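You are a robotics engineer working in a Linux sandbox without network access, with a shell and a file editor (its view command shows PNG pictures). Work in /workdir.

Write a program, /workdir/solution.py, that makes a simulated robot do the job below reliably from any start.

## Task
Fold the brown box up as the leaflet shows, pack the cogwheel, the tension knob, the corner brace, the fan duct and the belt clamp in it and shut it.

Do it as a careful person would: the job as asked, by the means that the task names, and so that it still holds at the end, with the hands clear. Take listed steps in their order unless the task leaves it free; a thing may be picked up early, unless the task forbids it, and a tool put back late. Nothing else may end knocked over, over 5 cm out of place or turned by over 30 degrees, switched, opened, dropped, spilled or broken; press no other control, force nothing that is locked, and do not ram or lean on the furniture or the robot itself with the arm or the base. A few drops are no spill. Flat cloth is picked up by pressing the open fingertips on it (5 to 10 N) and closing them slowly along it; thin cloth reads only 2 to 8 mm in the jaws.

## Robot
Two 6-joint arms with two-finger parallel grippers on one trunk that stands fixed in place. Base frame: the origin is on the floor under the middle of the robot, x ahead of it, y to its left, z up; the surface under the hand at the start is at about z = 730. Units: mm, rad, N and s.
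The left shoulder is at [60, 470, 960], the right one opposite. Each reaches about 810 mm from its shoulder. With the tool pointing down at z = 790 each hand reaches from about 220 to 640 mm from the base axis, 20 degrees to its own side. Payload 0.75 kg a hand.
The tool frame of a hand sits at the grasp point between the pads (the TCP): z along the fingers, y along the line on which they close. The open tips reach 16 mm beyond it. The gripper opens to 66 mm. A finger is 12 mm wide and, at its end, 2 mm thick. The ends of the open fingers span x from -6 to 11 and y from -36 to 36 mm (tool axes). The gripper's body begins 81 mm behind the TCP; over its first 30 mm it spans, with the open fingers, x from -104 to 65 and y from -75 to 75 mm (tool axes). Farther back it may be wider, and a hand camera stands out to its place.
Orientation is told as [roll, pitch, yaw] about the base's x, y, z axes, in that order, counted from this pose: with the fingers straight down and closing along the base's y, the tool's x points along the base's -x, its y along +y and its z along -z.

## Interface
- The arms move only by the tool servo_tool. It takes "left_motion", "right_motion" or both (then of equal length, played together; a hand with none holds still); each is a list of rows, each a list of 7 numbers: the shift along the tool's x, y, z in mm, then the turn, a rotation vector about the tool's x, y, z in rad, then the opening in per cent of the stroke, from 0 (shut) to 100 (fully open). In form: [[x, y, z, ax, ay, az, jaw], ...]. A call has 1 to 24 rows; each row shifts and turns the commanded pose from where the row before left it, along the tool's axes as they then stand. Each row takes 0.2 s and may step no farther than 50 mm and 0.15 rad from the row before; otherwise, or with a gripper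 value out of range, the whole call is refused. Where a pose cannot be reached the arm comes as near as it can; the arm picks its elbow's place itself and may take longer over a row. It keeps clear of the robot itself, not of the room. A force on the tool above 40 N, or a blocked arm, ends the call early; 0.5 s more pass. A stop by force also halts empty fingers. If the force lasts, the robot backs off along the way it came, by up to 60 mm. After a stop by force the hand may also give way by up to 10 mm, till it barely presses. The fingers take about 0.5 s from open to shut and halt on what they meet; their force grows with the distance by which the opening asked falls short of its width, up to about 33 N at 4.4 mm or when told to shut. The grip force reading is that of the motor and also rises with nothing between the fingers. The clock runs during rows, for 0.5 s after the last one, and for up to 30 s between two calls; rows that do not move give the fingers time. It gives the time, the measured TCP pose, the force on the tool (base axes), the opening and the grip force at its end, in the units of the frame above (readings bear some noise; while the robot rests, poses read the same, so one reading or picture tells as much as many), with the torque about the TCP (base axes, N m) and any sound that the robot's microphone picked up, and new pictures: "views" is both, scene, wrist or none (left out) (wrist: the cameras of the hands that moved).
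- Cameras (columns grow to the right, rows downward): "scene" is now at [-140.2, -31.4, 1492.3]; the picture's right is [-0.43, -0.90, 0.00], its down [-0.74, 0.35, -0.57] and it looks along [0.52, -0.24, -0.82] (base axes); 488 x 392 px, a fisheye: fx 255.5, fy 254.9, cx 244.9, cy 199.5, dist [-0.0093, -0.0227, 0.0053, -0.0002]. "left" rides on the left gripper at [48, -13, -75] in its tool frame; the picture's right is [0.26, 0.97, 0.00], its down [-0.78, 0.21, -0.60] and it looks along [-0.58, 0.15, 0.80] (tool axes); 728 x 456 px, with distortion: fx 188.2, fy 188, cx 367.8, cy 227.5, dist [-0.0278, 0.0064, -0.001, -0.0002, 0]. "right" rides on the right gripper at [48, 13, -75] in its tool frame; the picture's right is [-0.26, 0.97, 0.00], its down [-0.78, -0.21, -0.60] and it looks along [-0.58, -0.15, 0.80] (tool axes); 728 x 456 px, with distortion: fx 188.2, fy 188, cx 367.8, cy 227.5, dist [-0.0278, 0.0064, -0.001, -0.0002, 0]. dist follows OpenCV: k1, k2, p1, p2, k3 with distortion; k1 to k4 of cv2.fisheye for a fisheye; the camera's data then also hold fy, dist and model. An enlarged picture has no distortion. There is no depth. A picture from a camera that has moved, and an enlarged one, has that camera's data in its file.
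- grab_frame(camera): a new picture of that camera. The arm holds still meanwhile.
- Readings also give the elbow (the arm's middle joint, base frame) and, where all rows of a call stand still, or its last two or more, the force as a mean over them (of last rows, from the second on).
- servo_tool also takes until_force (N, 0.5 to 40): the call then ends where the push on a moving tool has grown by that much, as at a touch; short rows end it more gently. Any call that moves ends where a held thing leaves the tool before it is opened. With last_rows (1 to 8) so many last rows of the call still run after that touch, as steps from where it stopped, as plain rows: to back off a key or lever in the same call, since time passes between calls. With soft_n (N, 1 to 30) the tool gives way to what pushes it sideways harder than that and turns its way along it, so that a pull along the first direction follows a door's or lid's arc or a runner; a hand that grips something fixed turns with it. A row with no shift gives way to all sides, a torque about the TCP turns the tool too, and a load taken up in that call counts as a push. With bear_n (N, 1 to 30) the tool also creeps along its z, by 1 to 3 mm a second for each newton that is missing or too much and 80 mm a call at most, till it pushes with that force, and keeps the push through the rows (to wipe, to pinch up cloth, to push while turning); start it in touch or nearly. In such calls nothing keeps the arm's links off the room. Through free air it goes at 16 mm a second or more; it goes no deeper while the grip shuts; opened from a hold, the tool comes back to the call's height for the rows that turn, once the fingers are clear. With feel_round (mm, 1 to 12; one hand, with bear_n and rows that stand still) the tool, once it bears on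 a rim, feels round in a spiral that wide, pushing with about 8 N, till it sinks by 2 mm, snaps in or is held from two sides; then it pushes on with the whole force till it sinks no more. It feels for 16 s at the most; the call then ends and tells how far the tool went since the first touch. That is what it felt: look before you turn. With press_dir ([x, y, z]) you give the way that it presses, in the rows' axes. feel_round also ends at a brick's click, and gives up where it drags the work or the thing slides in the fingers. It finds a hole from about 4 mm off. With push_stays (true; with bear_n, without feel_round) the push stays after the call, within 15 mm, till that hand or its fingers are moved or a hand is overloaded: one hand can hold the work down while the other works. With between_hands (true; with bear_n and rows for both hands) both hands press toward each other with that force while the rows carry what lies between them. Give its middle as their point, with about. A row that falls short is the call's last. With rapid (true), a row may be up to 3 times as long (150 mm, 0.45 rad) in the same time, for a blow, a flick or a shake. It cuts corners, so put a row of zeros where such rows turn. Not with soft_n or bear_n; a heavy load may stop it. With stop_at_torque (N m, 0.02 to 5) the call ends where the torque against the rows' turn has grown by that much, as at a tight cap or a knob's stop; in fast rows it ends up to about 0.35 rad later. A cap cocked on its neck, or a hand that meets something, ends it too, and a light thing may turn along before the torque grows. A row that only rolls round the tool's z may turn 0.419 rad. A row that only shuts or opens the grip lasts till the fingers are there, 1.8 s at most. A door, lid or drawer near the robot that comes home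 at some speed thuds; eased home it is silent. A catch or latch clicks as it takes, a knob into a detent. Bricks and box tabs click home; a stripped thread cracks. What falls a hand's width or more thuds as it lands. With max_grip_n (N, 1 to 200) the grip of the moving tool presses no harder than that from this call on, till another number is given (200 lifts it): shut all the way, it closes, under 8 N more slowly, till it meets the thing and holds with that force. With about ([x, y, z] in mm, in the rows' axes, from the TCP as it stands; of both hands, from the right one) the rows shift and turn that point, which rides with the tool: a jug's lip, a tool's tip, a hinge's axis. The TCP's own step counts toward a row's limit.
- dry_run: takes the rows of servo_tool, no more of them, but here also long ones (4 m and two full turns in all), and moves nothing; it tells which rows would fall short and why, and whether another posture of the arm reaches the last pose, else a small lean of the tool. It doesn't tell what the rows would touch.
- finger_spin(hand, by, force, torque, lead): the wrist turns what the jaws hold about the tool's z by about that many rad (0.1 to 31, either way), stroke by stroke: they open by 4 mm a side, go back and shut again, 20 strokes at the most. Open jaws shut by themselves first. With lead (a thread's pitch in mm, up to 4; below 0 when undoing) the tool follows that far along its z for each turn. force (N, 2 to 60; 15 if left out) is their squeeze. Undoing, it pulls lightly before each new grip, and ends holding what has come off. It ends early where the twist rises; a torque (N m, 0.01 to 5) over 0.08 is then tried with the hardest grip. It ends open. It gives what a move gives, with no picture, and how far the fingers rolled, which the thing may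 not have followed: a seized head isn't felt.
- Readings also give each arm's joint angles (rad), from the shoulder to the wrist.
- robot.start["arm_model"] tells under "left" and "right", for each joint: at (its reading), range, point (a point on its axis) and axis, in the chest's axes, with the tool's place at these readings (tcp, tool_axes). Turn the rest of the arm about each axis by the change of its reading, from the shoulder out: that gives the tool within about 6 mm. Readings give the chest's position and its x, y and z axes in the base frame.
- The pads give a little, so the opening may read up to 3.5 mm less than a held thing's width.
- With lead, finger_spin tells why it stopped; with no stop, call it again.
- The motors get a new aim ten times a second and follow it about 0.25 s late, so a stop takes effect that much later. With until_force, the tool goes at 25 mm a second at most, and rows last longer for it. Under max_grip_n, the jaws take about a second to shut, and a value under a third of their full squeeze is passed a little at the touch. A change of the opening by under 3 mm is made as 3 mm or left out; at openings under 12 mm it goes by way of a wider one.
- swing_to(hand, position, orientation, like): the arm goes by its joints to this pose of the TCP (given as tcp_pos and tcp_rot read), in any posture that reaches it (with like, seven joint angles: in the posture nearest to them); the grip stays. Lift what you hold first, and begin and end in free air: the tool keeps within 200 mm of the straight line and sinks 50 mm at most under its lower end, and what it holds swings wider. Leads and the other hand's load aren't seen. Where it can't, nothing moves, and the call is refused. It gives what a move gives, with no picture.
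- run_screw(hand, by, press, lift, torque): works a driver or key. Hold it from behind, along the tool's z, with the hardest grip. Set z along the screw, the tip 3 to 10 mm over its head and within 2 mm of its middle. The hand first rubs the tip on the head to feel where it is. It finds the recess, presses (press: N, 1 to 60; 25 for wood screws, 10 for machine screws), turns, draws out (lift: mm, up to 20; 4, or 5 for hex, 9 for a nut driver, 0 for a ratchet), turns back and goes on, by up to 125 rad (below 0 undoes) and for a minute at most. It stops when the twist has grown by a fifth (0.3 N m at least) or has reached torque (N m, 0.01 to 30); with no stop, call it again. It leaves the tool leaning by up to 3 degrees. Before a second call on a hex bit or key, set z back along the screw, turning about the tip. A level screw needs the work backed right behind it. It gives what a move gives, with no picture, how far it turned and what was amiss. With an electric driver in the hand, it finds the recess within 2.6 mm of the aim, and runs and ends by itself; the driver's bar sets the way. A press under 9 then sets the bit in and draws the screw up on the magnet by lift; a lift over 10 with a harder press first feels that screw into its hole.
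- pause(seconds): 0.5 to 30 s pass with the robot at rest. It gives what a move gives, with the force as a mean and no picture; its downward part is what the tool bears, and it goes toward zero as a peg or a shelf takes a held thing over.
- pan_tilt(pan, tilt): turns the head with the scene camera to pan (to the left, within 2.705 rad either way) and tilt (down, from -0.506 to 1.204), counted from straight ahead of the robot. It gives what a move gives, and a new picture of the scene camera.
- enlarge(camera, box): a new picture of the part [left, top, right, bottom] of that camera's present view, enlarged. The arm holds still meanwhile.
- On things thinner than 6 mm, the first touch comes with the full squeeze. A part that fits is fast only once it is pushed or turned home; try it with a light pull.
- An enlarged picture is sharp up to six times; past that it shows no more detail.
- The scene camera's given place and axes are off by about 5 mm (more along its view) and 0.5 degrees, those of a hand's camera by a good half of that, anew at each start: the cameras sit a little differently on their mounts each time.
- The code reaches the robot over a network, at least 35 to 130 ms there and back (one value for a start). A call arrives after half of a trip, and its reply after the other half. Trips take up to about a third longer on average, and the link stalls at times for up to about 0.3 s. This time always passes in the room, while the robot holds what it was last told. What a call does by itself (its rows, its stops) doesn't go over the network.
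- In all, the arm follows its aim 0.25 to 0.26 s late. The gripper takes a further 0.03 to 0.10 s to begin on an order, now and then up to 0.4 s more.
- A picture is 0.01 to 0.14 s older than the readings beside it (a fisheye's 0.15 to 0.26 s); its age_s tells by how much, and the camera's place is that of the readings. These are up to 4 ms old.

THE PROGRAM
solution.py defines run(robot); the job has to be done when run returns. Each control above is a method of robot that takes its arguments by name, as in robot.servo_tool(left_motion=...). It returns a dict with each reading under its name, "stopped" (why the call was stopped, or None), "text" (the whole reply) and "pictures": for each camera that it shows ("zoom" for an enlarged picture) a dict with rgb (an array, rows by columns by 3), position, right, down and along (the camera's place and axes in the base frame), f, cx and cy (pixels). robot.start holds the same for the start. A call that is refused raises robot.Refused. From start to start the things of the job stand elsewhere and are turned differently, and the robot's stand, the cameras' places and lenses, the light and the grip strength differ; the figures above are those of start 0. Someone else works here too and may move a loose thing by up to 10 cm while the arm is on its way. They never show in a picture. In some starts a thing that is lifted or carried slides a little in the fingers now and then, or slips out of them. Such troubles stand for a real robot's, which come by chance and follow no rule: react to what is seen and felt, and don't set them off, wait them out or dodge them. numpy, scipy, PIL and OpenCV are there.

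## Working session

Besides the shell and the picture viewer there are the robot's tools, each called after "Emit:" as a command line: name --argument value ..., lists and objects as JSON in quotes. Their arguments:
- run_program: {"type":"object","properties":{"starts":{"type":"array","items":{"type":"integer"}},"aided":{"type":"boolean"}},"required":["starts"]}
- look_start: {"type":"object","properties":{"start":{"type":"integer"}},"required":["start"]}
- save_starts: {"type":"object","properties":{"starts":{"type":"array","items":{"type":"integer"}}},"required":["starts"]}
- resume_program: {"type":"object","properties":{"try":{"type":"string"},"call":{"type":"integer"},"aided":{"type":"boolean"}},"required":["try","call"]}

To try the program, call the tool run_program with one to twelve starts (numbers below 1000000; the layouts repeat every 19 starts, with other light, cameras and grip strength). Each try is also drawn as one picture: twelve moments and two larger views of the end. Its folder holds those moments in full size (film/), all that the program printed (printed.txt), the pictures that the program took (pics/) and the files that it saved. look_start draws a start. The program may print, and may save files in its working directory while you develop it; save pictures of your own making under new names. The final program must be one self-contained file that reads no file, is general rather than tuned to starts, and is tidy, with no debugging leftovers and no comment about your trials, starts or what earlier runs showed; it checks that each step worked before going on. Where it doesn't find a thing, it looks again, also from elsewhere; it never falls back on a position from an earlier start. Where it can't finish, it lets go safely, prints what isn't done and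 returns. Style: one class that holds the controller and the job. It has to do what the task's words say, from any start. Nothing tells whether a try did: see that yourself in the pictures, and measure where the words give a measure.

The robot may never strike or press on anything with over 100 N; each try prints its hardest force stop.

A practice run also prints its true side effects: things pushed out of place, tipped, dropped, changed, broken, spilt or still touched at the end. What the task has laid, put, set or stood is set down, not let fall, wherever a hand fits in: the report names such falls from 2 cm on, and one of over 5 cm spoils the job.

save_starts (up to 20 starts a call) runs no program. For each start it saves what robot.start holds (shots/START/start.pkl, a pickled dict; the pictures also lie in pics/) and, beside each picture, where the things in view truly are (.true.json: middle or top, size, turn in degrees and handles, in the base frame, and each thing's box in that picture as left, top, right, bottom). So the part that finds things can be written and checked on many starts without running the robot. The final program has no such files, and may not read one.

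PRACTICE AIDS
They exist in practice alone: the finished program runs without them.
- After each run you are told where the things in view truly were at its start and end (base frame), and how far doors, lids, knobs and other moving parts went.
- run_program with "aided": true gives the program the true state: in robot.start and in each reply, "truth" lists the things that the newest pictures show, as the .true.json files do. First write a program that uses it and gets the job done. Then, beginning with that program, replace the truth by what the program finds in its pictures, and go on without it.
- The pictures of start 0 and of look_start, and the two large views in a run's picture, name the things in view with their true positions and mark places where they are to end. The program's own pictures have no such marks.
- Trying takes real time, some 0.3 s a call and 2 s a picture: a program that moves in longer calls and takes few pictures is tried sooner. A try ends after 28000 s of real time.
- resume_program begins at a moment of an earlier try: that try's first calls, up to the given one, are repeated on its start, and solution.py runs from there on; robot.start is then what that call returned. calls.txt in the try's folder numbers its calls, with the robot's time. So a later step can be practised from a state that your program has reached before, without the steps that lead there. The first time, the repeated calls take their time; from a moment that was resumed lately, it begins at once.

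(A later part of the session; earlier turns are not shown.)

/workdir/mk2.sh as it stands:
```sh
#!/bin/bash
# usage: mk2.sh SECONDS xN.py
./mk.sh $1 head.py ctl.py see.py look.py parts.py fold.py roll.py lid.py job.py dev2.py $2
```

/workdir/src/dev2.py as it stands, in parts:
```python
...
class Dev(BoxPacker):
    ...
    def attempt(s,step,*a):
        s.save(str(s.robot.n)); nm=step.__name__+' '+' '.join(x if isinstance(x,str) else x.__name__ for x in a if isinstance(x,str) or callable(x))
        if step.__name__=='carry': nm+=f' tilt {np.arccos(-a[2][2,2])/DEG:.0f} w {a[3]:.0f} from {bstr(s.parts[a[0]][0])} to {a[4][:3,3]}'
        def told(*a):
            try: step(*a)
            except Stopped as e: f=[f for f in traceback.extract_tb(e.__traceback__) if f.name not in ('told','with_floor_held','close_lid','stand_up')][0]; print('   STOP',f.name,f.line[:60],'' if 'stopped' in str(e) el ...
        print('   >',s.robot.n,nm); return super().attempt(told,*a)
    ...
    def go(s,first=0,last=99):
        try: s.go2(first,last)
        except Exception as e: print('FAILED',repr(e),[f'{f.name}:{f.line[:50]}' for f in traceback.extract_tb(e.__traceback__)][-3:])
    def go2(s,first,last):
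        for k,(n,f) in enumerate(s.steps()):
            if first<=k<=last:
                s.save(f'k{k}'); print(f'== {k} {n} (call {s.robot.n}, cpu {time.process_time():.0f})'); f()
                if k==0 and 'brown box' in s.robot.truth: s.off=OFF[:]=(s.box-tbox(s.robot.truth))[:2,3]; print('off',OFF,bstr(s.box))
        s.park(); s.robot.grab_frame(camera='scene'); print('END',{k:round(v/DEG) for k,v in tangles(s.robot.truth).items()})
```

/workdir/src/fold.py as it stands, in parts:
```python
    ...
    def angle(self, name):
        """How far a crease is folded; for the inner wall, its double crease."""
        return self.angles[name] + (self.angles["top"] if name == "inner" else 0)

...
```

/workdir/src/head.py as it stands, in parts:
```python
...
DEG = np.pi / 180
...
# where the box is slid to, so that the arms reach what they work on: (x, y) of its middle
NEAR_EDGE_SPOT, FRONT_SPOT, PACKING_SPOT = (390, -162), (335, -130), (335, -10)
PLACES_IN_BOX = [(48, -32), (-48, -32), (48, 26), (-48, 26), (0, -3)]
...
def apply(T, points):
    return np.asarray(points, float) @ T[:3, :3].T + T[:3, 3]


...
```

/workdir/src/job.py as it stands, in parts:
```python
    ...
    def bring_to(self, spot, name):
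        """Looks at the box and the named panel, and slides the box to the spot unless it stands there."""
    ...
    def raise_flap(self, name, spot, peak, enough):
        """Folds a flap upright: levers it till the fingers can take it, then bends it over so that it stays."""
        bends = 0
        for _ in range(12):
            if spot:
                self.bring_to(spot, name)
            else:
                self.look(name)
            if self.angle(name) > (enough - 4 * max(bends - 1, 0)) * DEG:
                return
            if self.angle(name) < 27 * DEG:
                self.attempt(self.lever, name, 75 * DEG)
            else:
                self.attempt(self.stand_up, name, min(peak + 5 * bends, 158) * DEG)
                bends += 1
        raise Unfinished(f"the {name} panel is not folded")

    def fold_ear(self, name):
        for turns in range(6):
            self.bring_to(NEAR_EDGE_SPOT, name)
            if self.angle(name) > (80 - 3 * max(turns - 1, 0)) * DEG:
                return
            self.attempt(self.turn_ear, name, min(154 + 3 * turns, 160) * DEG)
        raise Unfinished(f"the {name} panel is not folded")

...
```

```bash
cd /workdir; cat src/parts.py src/dev2.py src/x21.py mk.sh t2.py lg
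```

```text
    # ---- the parts

    def find_part(self, name, view, grid, colours):
        """The pose and the grips of a part in a view, or None; one that has toppled is taken as a block."""
        eye, number = view[1][:3, 3], list(PARTS).index(name)
        others = cKDTree(self.others[self.others[:, 2] == number, :2])
        outlines = [o for o in blobs(colours == number, grid, 300) if others.query((o.min(0) + o.max(0)) / 2)[0] > 10]
        fits = [fit_part(np.array(PARTS[name][1]), outline, view) for outline in outlines]
        if fits and min(f[0] for f in fits) < 2.6:
            return min(fits, key=lambda f: f[0])[1], PARTS[name][2]
        for outline in outlines if len(self.others) else []:
            centre, size, yaw = cv2.minAreaRect(np.float32(eye[:2] + (outline - eye[:2]) * (1 - 9 / (eye[2] - TABLE))))
            if 28 < max(size) < 75:
                return on_table(*centre, yaw * DEG), [(0, 0, a, w) for a, w in zip((0, 90), size) if w < max(min(size) + 8, 45)]
        return None

    def survey(self):
        """Finds the parts, and all else that lies on the table, with the scene camera."""
        self.park()
        view = self.view("scene", [vec(x, y, TABLE) for x in (190, 700) for y in (-280, 380)])
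        grid = table_grid((130, -420), (780, 460), 1.0, 0)
        colours = colour_map(view, grid)
        found = {name: self.find_part(name, view, grid, colours) for name in PARTS}
        self.parts = {name: part for name, part in found.items() if part}
        things = cv2.morphologyEx(np.uint8(colours != 5), cv2.MORPH_OPEN, np.ones((7, 7)))[::4, ::4] > 0
        self.clutter = np.c_[grid[::4, ::4][things][:, :2], colours[::4, ::4][things]]
        if not len(self.others) and len(self.parts) == len(PARTS):
            apart = cKDTree([pose[:2, 3] for pose, _ in self.parts.values()]).query(self.clutter[:, :2])[0] > 45
            self.others = self.clutter[apart]

    def outline(self, box):
        """Points along the edges of all panels, with the box standing at that pose."""
        frames, points = panel_frames(self.angles), []
        for name, (_, _, _, corners) in PANELS.items():
            corners = apply(box @ frames[name], [(x, y, 0) for x, y in corners])
            points += list(np.linspace(corners, np.roll(corners, 1, axis=0), 12))
        return np.concatenate(points)

    def room(self, name):
        """Tells for points on the table how far the nearest thing other than this part is."""
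        own = ((self.clutter[:, 2] == list(PARTS).index(name))
               & (np.linalg.norm(self.clutter[:, :2] - self.parts[name][0][:2, 3], axis=1) < 50))
        walls = self.outline(self.box)
        tree = cKDTree(np.r_[self.clutter[~own, :2], walls[walls[:, 2] > TABLE + 8, :2]])
        return lambda points: tree.query(np.asarray(points)[..., :2])[0]

    def plan_carry(self, name, spots, headings, lean):
        """The best hand, grip, width and end pose for taking a part to one of the spots [(point, cost), ...].

        The closing line ends along one of the headings; the hand leans by the same angle at both ends."""
        (part, grips), room, picks = self.parts[name], self.room(name), []
        for hand, (x, y, heading, width), flip, tilt in product(HANDS, grips, (1, -1), range(-lean, lean + 1, 10)):
            closing = turn(Z * heading * DEG) @ X
            fingers = [vec(x, y, 0) + closing * k * (width / 2 + d) for k in (1, -1) for d in (6, 13)]
            grip = tool_pose(vec(x, y, 5), -Z, closing, (flip, tilt * DEG))
            cost = (self.strain_of(hand, [part @ grip, raised(part @ grip, 80)], floor=30) + abs(tilt) * DEG
                    + 0.1 * max(12 - room(apply(part, fingers)).min(), 0) + 0.02 * (width - grips[0][3]))
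            picks += [(cost, hand, grip, width, heading * DEG)] * int(cost < 8)
        picks.sort(key=lambda pick: pick[0])
        best, plan = 8, None
        for hand in HANDS:
            for cost, _, grip, width, heading in [pick for pick in picks if pick[1] == hand][:12]:
                for (point, price), end in product(sorted(spots, key=lambda spot: spot[1]), headings):
                    if cost + price < best:
                        T = frame(turn(Z * (end - heading)), point) @ grip
                        total = cost + price + self.strain_of(hand, [T, raised(T, 80)], floor=30)
                        if total < best:
                            best, plan = total, (hand, grip, width, T)
        return plan

    def carry(self, name, hand, grip, width, end):
        """Takes a close look at a part, picks it up and sets it down with the tool at `end`."""
        part, grips = self.parts[name]
        gap = min(width + 16, STROKE)
        self.travel(hand, raised(part @ grip, 80), STROKE)
        view = self.view(hand, apply(part, prism(across((50, -50), (50, 50)), 18)))
        grid = table_grid(part[:2, 3] - 70, part[:2, 3] + 70, 0.5, 0)
        seen = self.find_part(name, view, grid, colour_map(view, grid))
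        if not seen or np.linalg.norm(seen[0][:2, 3] - part[:2, 3]) > 25:
            raise Stopped(f"the {name} has moved")
        wanted = (part @ grip)[:3, 1]
        x, y, heading, width = max(seen[1], key=lambda g: abs(seen[0][:3, :3] @ turn(Z * g[2] * DEG)[:, 0] @ wanted))
        closing = seen[0][:3, :3] @ turn(Z * heading * DEG)[:, 0]
        twist = np.arcsin(np.cross(wanted, closing * np.sign(closing @ wanted))[2])
        T = about(apply(part @ grip, Z * TIP), Z * twist) @ part @ grip
        T[:2, 3] += (apply(seen[0], (x, y, 0)) - apply(T, Z * TIP))[:2]
        self.move(hand, [(raised(T, 40), gap)], 100)
        self.move(hand, [(T, gap)], 50, rest=1)
        self.move(hand, [(T, 0)], rest=6, grip=PART_GRIP)
        if self.now[hand + "_width"] < min(width - 12, 12):
            raise Stopped(f"the {name} is not in the fingers")
        self.move(hand, [(raised(T, 80), 0)], 100, grip=PART_GRIP)
        self.travel(hand, raised(end, 80), 0, grip=PART_GRIP)
        self.move(hand, [(raised(end, 15), 0)], 100, grip=PART_GRIP)
        self.move(hand, [(end, 0)], 40, rest=1, grip=PART_GRIP)
        gap = min(self.now[hand + "_width"] + 10, STROKE)
        self.move(hand, [(end, gap), (end, gap), (raised(end, 80), gap)], 100)

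    def set_aside(self, name, zone):
        """Takes a part to a free spot outside the zone, within easy reach of an arm."""
        points = table_grid((260, -200), (620, 300), 20, 0).reshape(-1, 3)
        room = self.room(name)(points)
        reach = np.min([np.linalg.norm((points - shoulder(h))[:, :2], axis=1) for h in HANDS], axis=0)
        costs = (0.03 * np.maximum(75 - room, 0) + 0.01 * np.maximum(reach - 540, 0)
                 + 0.004 * np.clip(160 - points[:, 1], 0, 150) + 0.002 * np.maximum(points[:, 1] - 200, 0))
        spots = [(p, c) for p, c, r in zip(points, costs, room) if r > 42 and depth_in(zone, p) < -55]
        plan = self.plan_carry(name, spots, np.arange(12) * 30 * DEG, 50)
        if not plan:
            raise Unfinished(f"the {name} is out of reach")
        self.attempt(self.carry, name, *plan)

    def zone(self, goal):
        """The ground that the box covers on its way to `goal`, with room for a finger before its front."""
        points = np.r_[self.outline(self.box), self.outline(goal)]
        if self.angles["front"] < 30 * DEG and self.angles["front ear+"] > 45 * DEG:
            points = np.r_[points, apply(goal, [(0, 225, 0)])]
        return cv2.convexHull(np.float32(points[:, :2]))

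    def clear_way(self, goal):
        """Sets aside the parts that lie in the box's way; tells whether there were any."""
        zone = self.zone(goal)
        for tries in range(14):
            self.survey()
            in_way = [name for name, (pose, _) in self.parts.items()
                      if depth_in(zone, pose[:3, 3]) > -40 and not self.inside(pose[:3, 3])]
            if not in_way:
                return tries > 0
            self.set_aside(max(in_way, key=lambda name: self.parts[name][0][1, 3]), zone)
        raise Unfinished("the parts could not be cleared from the box's way")

    def inside(self, point):
        """Whether a point lies between the walls of the folded box."""
        x, y, _ = apply(np.linalg.inv(self.box), point)
        return self.angles["front"] > 80 * DEG and abs(x) < 80 and abs(y) < 75

    def packed(self):
        """Looks into the box from above and tells where the parts in it lie."""
        hand = self.overlook(self.box[:3, 3] - 78 * self.box[:3, 1], -self.box[:3, 1], (-10,), 300)
        view = self.view(hand, apply(self.box, prism(across((90, -85), (90, 85)), 48)))
        grid = table_grid(self.box[:2, 3] - 130, self.box[:2, 3] + 130, 1.0, 15)
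        colours = colour_map(view, grid)
        found = {}
        for number, name in enumerate(PARTS):
            for outline in blobs(colours == number, grid, 150):
                centre = vec(*cv2.minAreaRect(np.float32(outline))[0], TABLE)
                if self.inside(centre):
                    found[name] = centre
        return found

    def pack(self):
        for _ in range(16):
            self.bring_to(PACKING_SPOT, "base")
            taken = self.packed()
            missing = [name for name in PARTS if name not in taken]
            if not missing:
                return
            self.survey()
            seen = [name for name in missing if name in self.parts]
            if not seen:
                continue
            name = min(seen, key=lambda name: self.parts[name][0][1, 3])
            places = [apply(self.box, (x, y, CARD + 0.5)) for x, y in PLACES_IN_BOX]
            spots = [(p, 0.02 * k + 0.1 * sum(max(46 - np.linalg.norm((p - q)[:2]), 0) for q in taken.values()))
                     for k, p in enumerate(places)]
            yaw = rotvec(self.box[:3, :3])[2]
            plan = self.plan_carry(name, spots, (yaw + np.pi / 2, yaw - np.pi / 2), 20)
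            if plan:
                self.attempt(self.carry, name, *plan)
            else:
                self.set_aside(name, self.zone(self.box))
        raise Unfinished(f"not in the box: {', '.join(missing)}")

import pickle, os, time, sys, traceback
np.set_printoptions(precision=1, suppress=True, linewidth=220)
TN={'left side':'side+','right side':'side-','left front ear':'front ear+','right front ear':'front ear-','left back ear':'back ear+','right back ear':'back ear-','front wall':'front','wall top':'top','inner wall':'inner','back wall':'back','lid':'lid','left lid wing':'wing+','right lid wing':'wing-','lid flap':'flap'}
TRUST=False; TRACE=False; OFF=np.zeros(2)
sys.stdout=open('log.txt','w',buffering=1)
class Spy:
    def __init__(s,robot,n0=0): s.r=robot; s.start=robot.start; s.Refused=robot.Refused; s.n=n0; s.truth={}; s.note(robot.start)
    def note(s,r):
        s.fresh={t['name']:t for t in (r.get('truth') or [])}; s.truth.update(s.fresh)
    def __getattr__(s,name):
        def f(**k):
            try: r=getattr(s.r,name)(**k)
            except s.Refused as e: s.n+=1; print('   !! refused',s.n,name,e); raise
            s.n+=1; s.note(r)
            if r.get('stopped'): print('   !!',s.n,name,r['stopped'][:110])
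            elif name=='servo_tool':
                extra=[l[:150] for l in r['text'].split('\n') if not l.startswith(('stops so far','clock','left_','right_','chest','head','left joints','right joints'))]
                if extra: print('   ::',s.n,extra)
            return r
        return f
def tbox(tr):
    b=tr['brown box']; return on_table(*(b['centre'][:2]+OFF),np.radians((b['yaw']+360)%360-180))
def tangles(tr): return {TN[k[10:]]:v['now']*DEG for k,v in tr.items() if k[10:] in TN}
def bstr(B): return f"({B[0,3]:.0f},{B[1,3]:.0f},{rotvec(B[:3,:3])[2]/DEG:.1f})"
class Dev(BoxPacker):
    def __init__(s,robot): super().__init__(Spy(robot))
    def save(s,tag):
        d={k:v for k,v in s.__dict__.items() if k!='robot'}; d['_n']=s.robot.n; d['_truth']=s.robot.truth
        d['now']={k:v for k,v in s.now.items() if k!='pictures'}; d['plain']={c:{**p,'rgb':np.zeros(p['rgb'].shape[:2]+(0,))} for c,p in s.plain.items()}
        pickle.dump(d,open(f'st_{tag}.pkl','wb'))
    @classmethod
    def load(c,robot,run,tag):
        d=pickle.load(open(f'/workdir/runs/{run}/st_{tag}.pkl','rb')); s=c.__new__(c); s.robot=Spy(robot,d.pop('_n')); s.robot.truth={**d.pop('_truth'),**s.robot.truth}; s.__dict__.update(d)
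        if os.path.exists(f'/workdir/runs/{run}/st_k1.pkl'): d=pickle.load(open(f'/workdir/runs/{run}/st_k1.pkl','rb')); s.off=d['box'][:2,3]-d['_truth']['brown box']['centre'][:2]
        OFF[:]=getattr(s,'off',0); return s
    def keep(s,tag,v,**more):
        more['off']=OFF.copy()
        pic=dict(v[0]); f=f'p{s.robot.n:04d}_{tag}'; cv2.imwrite(f+'.png',pic.pop('rgb')[:,:,::-1])
        pickle.dump(dict(view=(pic,v[1]),truth=dict(s.robot.truth),fresh=list(s.robot.fresh),box=s.box,angles=dict(s.angles),**more),open(f+'.pkl','wb'))
    def locate(s,v,name):
        s.keep('S_'+name,v)
        if TRUST:
            B=tbox(s.robot.truth); s.moved=np.linalg.norm((B-s.box)[:2,3]); s.box=B; s.angles.update(tangles(s.robot.truth))
        else: return super().locate(v,name)
    def refine(s,v,name):
        s.keep('W_'+name,v)
        if not TRUST: return super().refine(v,name)
    def look(s,name):
        super().look(name); tr=s.robot.truth; ks={'inner':('front','top','inner'),'lid':('back','lid','flap','wing+','wing-'),'base':()}.get(name,(name,))
        t=f"{s.robot.n} t{s.now['clock']:.0f} {name} {bstr(s.box)} {[round(s.angles[k]/DEG) for k in ks]}"
        if 'brown box' in tr and not TRUST:
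            E=np.linalg.inv(tbox(tr))@s.box; t+=f" | err {bstr(E)} true {[round(tangles(tr).get(k,0)/DEG) for k in ks]}"
        if TRUST and s.moved>25: t+=f' MOVED {s.moved:.0f}'
        print(t)
    def find_part(s,name,view,grid,colours):
        r=super().find_part(name,view,grid,colours); t=s.robot.truth.get(name)
        if len(grid)<400:
            s.keep('P_'+name,view); print(f"      {name}: ", 'none' if not r else bstr(r[0])+(' block' if r[1] is not PARTS[name][2] else ''), (t['centre'][:2]+OFF,t['yaw'],t['tilt']) if t else '')
        elif name=='cogwheel': s.keep('V',view)
        return r
    def attempt(s,step,*a):
        s.save(str(s.robot.n)); nm=step.__name__+' '+' '.join(x if isinstance(x,str) else x.__name__ for x in a if isinstance(x,str) or callable(x))
        if step.__name__=='carry': nm+=f' tilt {np.arccos(-a[2][2,2])/DEG:.0f} w {a[3]:.0f} from {bstr(s.parts[a[0]][0])} to {a[4][:3,3]}'
        def told(*a):
            try: step(*a)
            except Stopped as e: f=[f for f in traceback.extract_tb(e.__traceback__) if f.name not in ('told','with_floor_held','close_lid','stand_up')][0]; print('   STOP',f.name,f.line[:60],'' if 'stopped' in str(e) else e); raise
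        print('   >',s.robot.n,nm); return super().attempt(told,*a)
    def play(s,tracks,grip=200,**o):
        if TRACE: o['views']='scene'
        try: super().play(tracks,grip,**o)
        finally:
            if TRACE:
                for h in tracks:
                    B=tbox(s.robot.truth); T=np.linalg.inv(B)@s.pose(h); w=s.now[h+'_width']/2; A=tangles(s.robot.truth)
                    print(f"     {s.robot.n} {h[0]} {apply(T,[0,w,TIP])} {apply(T,[0,-w,TIP])} w {2*w:.1f} F {B[:3,:3].T@np.array(s.now[h+'_wrist_force'])} {bstr(B)}",[round(A.get(k,0)/DEG) for k in TRACE])
    def go(s,first=0,last=99):
        try: s.go2(first,last)
        except Exception as e: print('FAILED',repr(e),[f'{f.name}:{f.line[:50]}' for f in traceback.extract_tb(e.__traceback__)][-3:])
    def go2(s,first,last):
        for k,(n,f) in enumerate(s.steps()):
            if first<=k<=last:
                s.save(f'k{k}'); print(f'== {k} {n} (call {s.robot.n}, cpu {time.process_time():.0f})'); f()
                if k==0 and 'brown box' in s.robot.truth: s.off=OFF[:]=(s.box-tbox(s.robot.truth))[:2,3]; print('off',OFF,bstr(s.box))
        s.park(); s.robot.grab_frame(camera='scene'); print('END',{k:round(v/DEG) for k,v in tangles(s.robot.truth).items()})
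TRUST=True
def run(robot):
    Dev(robot).go()
#!/bin/bash
# usage: mk.sh SECONDS file... -> solution.py with a hard wall-clock watchdog
T=$1; shift
{ echo "import faulthandler; faulthandler.dump_traceback_later($T, exit=True)"; for f in "$@"; do cat src/$f; echo; done; } > solution.py
python3 -m py_compile solution.py && date
import sys,glob,pickle,os,time
src=''.join(open(f'/workdir/src/{f}.py').read() for f in 'head ctl see look parts fold roll lid job'.split()); exec(src)
from plot import grid
np.set_printoptions(precision=1,suppress=True,linewidth=220)
TN={'left side':'side+','right side':'side-','left front ear':'front ear+','right front ear':'front ear-','left back ear':'back ear+','right back ear':'back ear-','front wall':'front','wall top':'top','inner wall':'inner','back wall':'back','lid':'lid','left lid wing':'wing+','right lid wing':'wing-','lid flap':'flap'}
_off={}
def shot(f):
    d=pickle.load(open(f,'rb')); d['view'][0]['rgb']=cv2.imread(f[:-4]+'.png')[:,:,::-1].copy(); r=os.path.dirname(f)
    if 'off' not in d:
        if r not in _off: k=pickle.load(open(r+'/st_k1.pkl','rb')); _off[r]=k['box'][:2,3]-k['_truth']['brown box']['centre'][:2]
        d['off']=_off[r]
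    b=d['truth'].get('brown box')
    if b: d['tbox']=on_table(*(b['centre'][:2]+d['off']),np.radians((b['yaw']+360)%360-180))
    d['tang']={**dict.fromkeys(PANELS,0.),**{TN[k[10:]]:v['now']*DEG for k,v in d['truth'].items() if k[10:] in TN}}
    d['name']=os.path.basename(f)[:-4].split('_')[-1]; d['id']=os.path.basename(r).replace('_start','/')+'/'+os.path.basename(f)[1:5]
    return d
def bstr(B): return f"({B[0,3]:.1f},{B[1,3]:.1f},{rotvec(B[:3,:3])[2]/DEG:.1f})"
#!/usr/bin/env python3
# usage: lg RUN [from_step [to_step]] : compact log
import sys,glob,re,os
for d in sorted(glob.glob(f'/workdir/runs/{sys.argv[1]}*')):
    a=int(sys.argv[2]) if len(sys.argv)>2 else 0; b=int(sys.argv[3]) if len(sys.argv)>3 else 99
    f=d+'/log.txt' if os.path.exists(d+'/log.txt') else d+'/printed.txt'; k=a; out=''
    for l in open(f):
        l=l.rstrip(); m=re.match(r'== (\d+)',l)
        if m: k=int(m[1])
        if a<=k<=b:
            l=re.sub(r'^\d+ t\d+ [a-z ]+[+-]? ','',l) ; l=re.sub(r'(servo_tool )?stopped in row \d+ | \(the readings.*|the force on the tool passed its limit at| stopped in row.*from','',l)
            out+=('\n' if m or l.startswith('     ') else ' ')+l.strip()
    print('#####',os.path.basename(d),out)
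```

```bash
cd /workdir; python3 - <<'E'
import re
def sub(f,a,b):
    s=open(f).read(); assert a in s,(f,a); open(f,'w').write(s.replace(a,b))
sub('src/head.py','NEAR_EDGE_SPOT, FRONT_SPOT, PACKING_SPOT = (390, -162), (335, -130), (335, -10)','NEAR_EDGE_SPOT, EAR_SPOT, FRONT_SPOT, PACKING_SPOT = (390, -162), (365, -185), (335, -130), (335, -10)')
sub('src/job.py','self.bring_to(NEAR_EDGE_SPOT, name)\n            if self.angle(name) > (80','self.bring_to(EAR_SPOT, name)\n            if self.angle(name) > (80')
sub('src/job.py','146, 81','145, 81')
sub('src/job.py','''            if self.angle(name) < 27 * DEG:
''','''            if not spot and 11 * DEG < self.angle(name) < 60 * DEG and apply(self.box, (0, -55, 0))[0] < 280:
                self.attempt(self.draw, name)                        # levering shoves the blank toward the table's edge
            elif self.angle(name) < 27 * DEG:
''')
sub('src/dev2.py','try: s.go2(first,last)\n','try: s.go2(first,last); return True\n')
E
cat > src/x23.py <<'E'
TRUST=True
def run(robot):
    global TRACE
    d=Dev(robot)
    if not d.go(0,5): return
    TRACE=('front','top','inner'); ok=d.go(6,6); TRACE=False
    if ok: d.go(7,11)
E
./mk2.sh 4500 x23.py; python3 lay.py | head -30
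```

```text
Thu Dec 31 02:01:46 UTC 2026
```

View /workdir/start0/pics/000_scene.png

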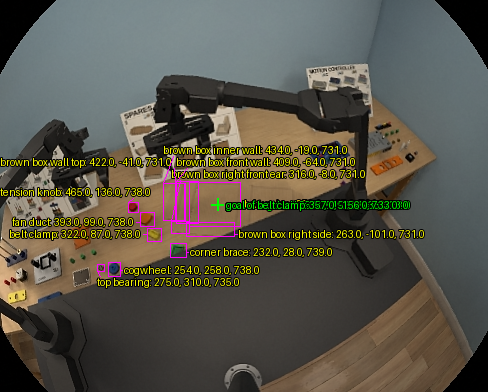

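Emit:
run_program --starts '[1,3,6,8]' --aided true

```text
start 1: the program ran to its end; ended at 1376 s after 631 calls; force stops 1, the hardest at 40 N; side effects: none; picture: runs/059_start1/film.png
truly, at the start (base frame, mm): brown box middle [323.0, -155.0, 731.0], turned -174.0 degrees; cogwheel middle [411.0, 16.0, 738.0], turned 160.0 degrees; brown box inside top [324.0, -157.0, 733.0], turned -174.0 degrees; tension knob middle [499.0, 68.0, 738.0], turned 29.0 degrees; corner brace middle [321.0, 162.0, 739.0], turned -71.0 degrees; fan duct middle [498.0, -4.0, 738.0], turned -153.0 degrees; belt clamp middle [409.0, 110.0, 738.0], turned 2.0 degrees; brown box inner wall middle [306.0, -1.0, 731.0], turned to -0.0 degrees (shut 90.0, open 0.0); top bearing middle [325.0, 260.0, 735.0], turned -90.0 degrees; brown box wall top middle [309.0, -26.0, 731.0], turned to -0.0 degrees (shut 90.0, open 0.0); hand knob middle [265.0, 260.0, 739.0], turned -90.0 degrees; bed spacer middle [390.0, 275.0, 738.0], turned -90.0 degrees; brown box front wall middle [312.0, -52.0, 731.0], turned to -0.0 degrees (shut 90.0, open 0.0); brown box left front ear middle [420.0, -37.0, 731.0], turned to -0.0 degrees (shut 90.0, open 0.0); brown box back wall middle [335.0, -259.0, 731.0], turned to -0.0 degrees (shut 90.0, open 0.0); brown box right side middle [215.0, -167.0, 731.0], turned to -0.0 degrees (shut 90.0, open 0.0)
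truly, at the end (base frame, mm): brown box middle [323.0, -152.0, 732.0], turned -178.0 degrees; cogwheel middle [484.0, 200.0, 738.0], turned 147.0 degrees; brown box inside top [323.0, -154.0, 733.0], turned -178.0 degrees; tension knob middle [499.0, 68.0, 738.0], turned 29.0 degrees; corner brace middle [321.0, 162.0, 739.0], turned -71.0 degrees; fan duct middle [405.0, 198.0, 738.0], turned -89.0 degrees; belt clamp middle [409.0, 110.0, 738.0], turned 2.0 degrees; brown box left side middle [412.0, -150.0, 754.0], turned to 84.0 degrees (shut 90.0, open 0.0); brown box left front ear middle [381.0, -73.0, 757.0], turned to 90.8 degrees (shut 90.0, open 0.0); brown box inner wall middle [320.0, -61.0, 784.0], turned to 74.7 degrees (shut 90.0, open 0.0); brown box left back ear middle [388.0, -229.0, 756.0], turned to 87.8 degrees (shut 90.0, open 0.0); brown box wall top middle [320.0, -42.0, 770.0], turned to 26.3 degrees (shut 90.0, open 0.0); brown box front wall middle [320.0, -56.0, 749.0], turned to 51.9 degrees (shut 90.0, open 0.0); brown box right front ear middle [262.0, -73.0, 755.0], turned to 85.6 degrees (shut 90.0, open 0.0); brown box back wall middle [326.0, -256.0, 732.0], turned to -0.0 degrees (shut 90.0, open 0.0); brown box right side middle [235.0, -154.0, 754.0], turned to 87.6 degrees (shut 90.0, open 0.0)
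truly, parts that move: brown box inner wall turns from 90 (shut) to 0 (open) degrees: -0 at the start, -0.1 to 128.1 on the way, 74.7 at the end; brown box wall top turns from 90 (shut) to 0 (open) degrees: -0 at the start, -4.6 to 89.8 on the way, 26.3 at the end; brown box front wall turns from 90 (shut) to 0 (open) degrees: -0 at the start, -0.1 to 90.6 on the way, 51.9 at the end; brown box left front ear turns from 90 (shut) to 0 (open) degrees: -0 at the start, -9.2 to 151.8 on the way, 90.8 at the end; brown box back wall turns from 90 (shut) to 0 (open) degrees: -0 at the start, -0.7 to 3.5 on the way, -0 at the end; brown box right side turns from 90 (shut) to 0 (open) degrees: -0 at the start, -0 to 147.7 on the way, 87.6 at the end; brown box lid turns from 90 (shut) to 0 (open) degrees: -0 at the start, -0.1 to 0.1 on the way, 0 at the end; brown box lid flap turns from 90 (shut) to 0 (open) degrees: 0 at the start, 0 to 0 on the way, 0 at the end

start 3: the program ran to its end; ended at 1378 s after 606 calls; force stops 1, the hardest at 54 N; side effects: none; picture: runs/059_start3/film.png
truly, at the start (base frame, mm): brown box middle [299.0, -277.0, 731.0], turned 172.0 degrees; cogwheel middle [518.0, 119.0, 738.0], turned -20.0 degrees; brown box inside top [299.0, -279.0, 733.0], turned 172.0 degrees; tension knob middle [384.0, -2.0, 738.0], turned -79.0 degrees; corner brace middle [455.0, -47.0, 739.0], turned -99.0 degrees; fan duct middle [273.0, 85.0, 738.0], turned 72.0 degrees; belt clamp middle [398.0, 106.0, 738.0], turned -98.0 degrees; brown box left side middle [407.0, -292.0, 731.0], turned to 0.0 degrees (shut 90.0, open 0.0); brown box left back ear middle [393.0, -394.0, 731.0], turned to 0.0 degrees (shut 90.0,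 open 0.0); brown box left front ear middle [421.0, -186.0, 731.0], turned to -0.0 degrees (shut 90.0, open 0.0); brown box back wall middle [285.0, -380.0, 731.0], turned to -0.0 degrees (shut 90.0, open 0.0); brown box front wall middle [313.0, -174.0, 731.0], turned to -0.0 degrees (shut 90.0, open 0.0); brown box left lid wing middle [370.0, -495.0, 731.0], turned to 0.0 degrees (shut 90.0, open 0.0); brown box wall top middle [316.0, -148.0, 731.0], turned to -0.0 degrees (shut 90.0, open 0.0); box leaflet middle [682.0, -240.0, 863.0], turned -99.0 degrees; brown box inner wall middle [320.0, -123.0, 731.0], turned to -0.0 degrees (shut 90.0, open 0.0)
truly, at the end (base frame, mm): brown box middle [336.0, -156.0, 732.0], turned -180.0 degrees; brown box inside top [336.0, -157.0, 733.0], turned -180.0 degrees; tension knob middle [323.0, 179.0, 738.0], turned -97.0 degrees; corner brace middle [440.0, 198.0, 739.0], turned 61.0 degrees; belt clamp middle [398.0, 106.0, 738.0], turned -98.0 degrees; brown box inner wall middle [335.0, -64.0, 785.0], turned to 73.0 degrees (shut 90.0, open 0.0); brown box wall top middle [335.0, -45.0, 770.0], turned to 23.1 degrees (shut 90.0, open 0.0); brown box front wall middle [335.0, -60.0, 749.0], turned to 52.1 degrees (shut 90.0, open 0.0); brown box right front ear middle [276.0, -77.0, 756.0], turned to 87.9 degrees (shut 90.0, open 0.0); brown box left back ear middle [400.0, -234.0, 757.0], turned to 89.6 degrees (shut 90.0, open 0.0); brown box right back ear middle [274.0, -236.0, 756.0], turned to 86.1 degrees (shut 90.0, open 0.0); brown box left front ear middle [397.0, -77.0, 758.0], turned to 90.0 degrees (shut 90.0, open 0.0); brown box left side middle [425.0, -155.0, 754.0], turned to 82.3 degrees (shut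 90.0, open 0.0); brown box right side middle [248.0, -156.0, 754.0], turned to 86.1 degrees (shut 90.0, open 0.0); brown box back wall middle [336.0, -260.0, 732.0], turned to -0.0 degrees (shut 90.0, open 0.0); brown box lid middle [337.0, -359.0, 731.0], turned to 0.0 degrees (shut 90.0, open 0.0)
truly, parts that move: brown box left side turns from 90 (shut) to 0 (open) degrees: 0 at the start, 0 to 138 on the way, 82.3 at the end; brown box left back ear turns from 90 (shut) to 0 (open) degrees: 0 at the start, -5 to 151.6 on the way, 89.6 at the end; brown box left front ear turns from 90 (shut) to 0 (open) degrees: -0 at the start, -4.8 to 150.5 on the way, 90 at the end; brown box back wall turns from 90 (shut) to 0 (open) degrees: -0 at the start, -1 to 0.8 on the way, -0 at the end; brown box front wall turns from 90 (shut) to 0 (open) degrees: -0 at the start, -0.1 to 91.2 on the way, 52.1 at the end; brown box left lid wing turns from 90 (shut) to 0 (open) degrees: 0 at the start, 0 to 0.1 on the way, 0.1 at the end; brown box wall top turns from 90 (shut) to 0 (open) degrees: -0 at the start, -8.8 to 93 on the way, 23.1 at the end; brown box inner wall turns from 90 (shut) to 0 (open) degrees: -0 at the start, -0.1 to 127.1 on the way, 73 at the end

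start 6: the program ran to its end; ended at 1104 s after 490 calls; force stops 2, the hardest at 41 N; side effects: none; picture: runs/059_start6/film.png
truly, at the start (base frame, mm): brown box middle [434.0, -216.0, 731.0], turned 144.0 degrees; cogwheel middle [492.0, 30.0, 738.0], turned 18.0 degrees; brown box inside top [433.0, -217.0, 733.0], turned 144.0 degrees; tension knob middle [423.0, 24.0, 738.0], turned 28.0 degrees; corner brace middle [307.0, 68.0, 739.0], turned 67.0 degrees; fan duct middle [555.0, 14.0, 738.0], turned 97.0 degrees; belt clamp middle [587.0, 120.0, 738.0], turned 140.0 degrees; top bearing middle [375.0, 260.0, 735.0], turned -90.0 degrees; hand knob middle [315.0, 260.0, 739.0], turned -90.0 degrees; bed spacer middle [440.0, 275.0, 738.0], turned -90.0 degrees; bed spacer middle [440.0, 325.0, 738.0], turned -90.0 degrees; bed plate middle [365.0, 345.0, 734.0], turned -94.0 degrees; bed spacer middle [440.0, 375.0, 738.0], turned -90.0 degrees; brown box right side middle [345.0, -152.0, 731.0], turned to -0.0 degrees (shut 90.0, open 0.0); bed arm middle [532.0, 324.0, 744.0], turned -88.0 degrees; brown box right back ear middle [285.0, -236.0, 731.0], turned to 0.0 degrees (shut 90.0, open 0.0)
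truly, at the end (base frame, mm): brown box middle [333.0, -153.0, 732.0], turned -176.0 degrees; cogwheel middle [520.0, 200.0, 738.0], turned 6.0 degrees; brown box inside top [333.0, -155.0, 733.0], turned -176.0 degrees; tension knob middle [320.0, 161.0, 738.0], turned 35.0 degrees; corner brace middle [423.0, 182.0, 739.0], turned 30.0 degrees; fan duct middle [555.0, 14.0, 738.0], turned 97.0 degrees; belt clamp middle [587.0, 120.0, 738.0], turned 140.0 degrees; brown box left side middle [426.0, -147.0, 753.0], turned to 72.2 degrees (shut 90.0, open 0.0); brown box left front ear middle [393.0, -72.0, 762.0], turned to 91.3 degrees (shut 90.0, open 0.0); brown box left back ear middle [407.0, -227.0, 761.0], turned to 89.6 degrees (shut 90.0, open 0.0); brown box inner wall middle [326.0, -62.0, 784.0], turned to 74.4 degrees (shut 90.0, open 0.0); brown box wall top middle [325.0, -44.0, 770.0], turned to 24.9 degrees (shut 90.0, open 0.0); brown box front wall middle [326.0, -58.0, 749.0], turned to 51.9 degrees (shut 90.0, open 0.0); brown box right front ear middle [267.0, -79.0, 756.0], turned to 88.0 degrees (shut 90.0, open 0.0); brown box back wall middle [340.0, -258.0, 732.0], turned to -0.0 degrees (shut 90.0, open 0.0); brown box right side middle [244.0, -160.0, 754.0], turned to 84.9 degrees (shut 90.0, open 0.0)
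truly, parts that move: brown box right side turns from 90 (shut) to 0 (open) degrees: -0 at the start, -0 to 142.4 on the way, 84.9 at the end; brown box right back ear turns from 90 (shut) to 0 (open) degrees: 0 at the start, -13.5 to 148.2 on the way, 86.6 at the end; brown box lid turns from 90 (shut) to 0 (open) degrees: -0 at the start, -0.1 to 0.1 on the way, 0 at the end; brown box left lid wing turns from 90 (shut) to 0 (open) degrees: 0 at the start, 0 to 0.3 on the way, 0.3 at the end; brown box lid flap turns from 90 (shut) to 0 (open) degrees: 0 at the start, 0 to 0 on the way, 0 at the end; brown box back wall turns from 90 (shut) to 0 (open) degrees: -0 at the start, -0.5 to 0.1 on the way, -0 at the end; brown box right lid wing turns from 90 (shut) to 0 (open) degrees: 0 at the start, 0 to 0.1 on the way, 0.1 at the end; brown box front wall turns from 90 (shut) to 0 (open) degrees: -0 at the start, -0.1 to 90.9 on the way, 51.9 at the end

start 8: the program ran to its end; ended at 1802 s after 802 calls; force stops 0; side effects: spares box inner is still touched; picture: runs/059_start8/film.png
truly, at the start (base frame, mm): brown box middle [318.0, -180.0, 731.0], turned 157.0 degrees; cogwheel middle [344.0, 192.0, 738.0], turned -134.0 degrees; brown box inside top [317.0, -182.0, 733.0], turned 157.0 degrees; tension knob middle [521.0, -59.0, 738.0], turned -169.0 degrees; corner brace middle [507.0, 0.0, 739.0], turned 3.0 degrees; fan duct middle [342.0, 64.0, 738.0], turned 27.0 degrees; belt clamp middle [566.0, 43.0, 738.0], turned 131.0 degrees; bed spacer middle [340.0, 275.0, 738.0], turned -90.0 degrees; top bearing middle [275.0, 260.0, 735.0], turned -90.0 degrees; brown box front wall middle [358.0, -84.0, 731.0], turned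 to -0.0 degrees (shut 90.0, open 0.0); brown box wall top middle [368.0, -61.0, 731.0], turned to -0.0 degrees (shut 90.0, open 0.0); brown box inner wall middle [378.0, -37.0, 731.0], turned to -0.0 degrees (shut 90.0, open 0.0); hand knob middle [215.0, 260.0, 739.0], turned -90.0 degrees; brown box right side middle [217.0, -138.0, 731.0], turned to -0.0 degrees (shut 90.0, open 0.0); brown box right front ear middle [259.0, -40.0, 731.0], turned to -0.0 degrees (shut 90.0, open 0.0); brown box left side middle [418.0, -223.0, 731.0], turned to 0.0 degrees (shut 90.0, open 0.0)
truly, at the end (base frame, mm): brown box middle [329.0, -167.0, 732.0], turned -179.0 degrees; cogwheel middle [344.0, 192.0, 738.0], turned -134.0 degrees; brown box inside top [329.0, -168.0, 733.0], turned -179.0 degrees; tension knob middle [415.0, 118.0, 738.0], turned -151.0 degrees; belt clamp middle [566.0, 43.0, 738.0], turned 131.0 degrees; brown box inner wall middle [328.0, -53.0, 799.0], turned to 9.9 degrees (shut 90.0, open 0.0); brown box wall top middle [328.0, -61.0, 775.0], turned to 2.0 degrees (shut 90.0, open 0.0); brown box front wall middle [328.0, -74.0, 752.0], turned to 59.9 degrees (shut 90.0, open 0.0); brown box right front ear middle [267.0, -88.0, 758.0], turned to 87.6 degrees (shut 90.0, open 0.0); brown box left front ear middle [389.0, -87.0, 758.0], turned to 88.6 degrees (shut 90.0, open 0.0); brown box right back ear middle [266.0, -247.0, 757.0], turned to 86.8 degrees (shut 90.0, open 0.0); brown box right side middle [240.0, -168.0, 755.0], turned to 83.2 degrees (shut 90.0, open 0.0); brown box left back ear middle [394.0, -243.0, 757.0], turned to 92.1 degrees (shut 90.0, open 0.0); brown box left side middle [419.0, -166.0, 754.0], turned to 82.8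 degrees (shut 90.0, open 0.0); brown box back wall middle [330.0, -271.0, 732.0], turned to 0.3 degrees (shut 90.0, open 0.0); brown box lid middle [332.0, -370.0, 731.0], turned to 0.0 degrees (shut 90.0, open 0.0)
truly, parts that move: brown box front wall turns from 90 (shut) to 0 (open) degrees: -0 at the start, -0.5 to 90.7 on the way, 59.9 at the end; brown box wall top turns from 90 (shut) to 0 (open) degrees: -0 at the start, -8.3 to 15.1 on the way, 2 at the end; brown box inner wall turns from 90 (shut) to 0 (open) degrees: -0 at the start, -0.2 to 22.5 on the way, 9.9 at the end; brown box right side turns from 90 (shut) to 0 (open) degrees: -0 at the start, -0 to 149.1 on the way, 83.2 at the end; brown box right front ear turns from 90 (shut) to 0 (open) degrees: -0 at the start, -31.7 to 146.5 on the way, 87.6 at the end; brown box left side turns from 90 (shut) to 0 (open) degrees: 0 at the start, 0 to 139.2 on the way, 82.8 at the end; brown box left lid wing turns from 90 (shut) to 0 (open) degrees: 0 at the start, 0 to 0.1 on the way, 0 at the end; brown box left back ear turns from 90 (shut) to 0 (open) degrees: 0 at the start, -6.8 to 156.1 on the way, 92.1 at the end
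```

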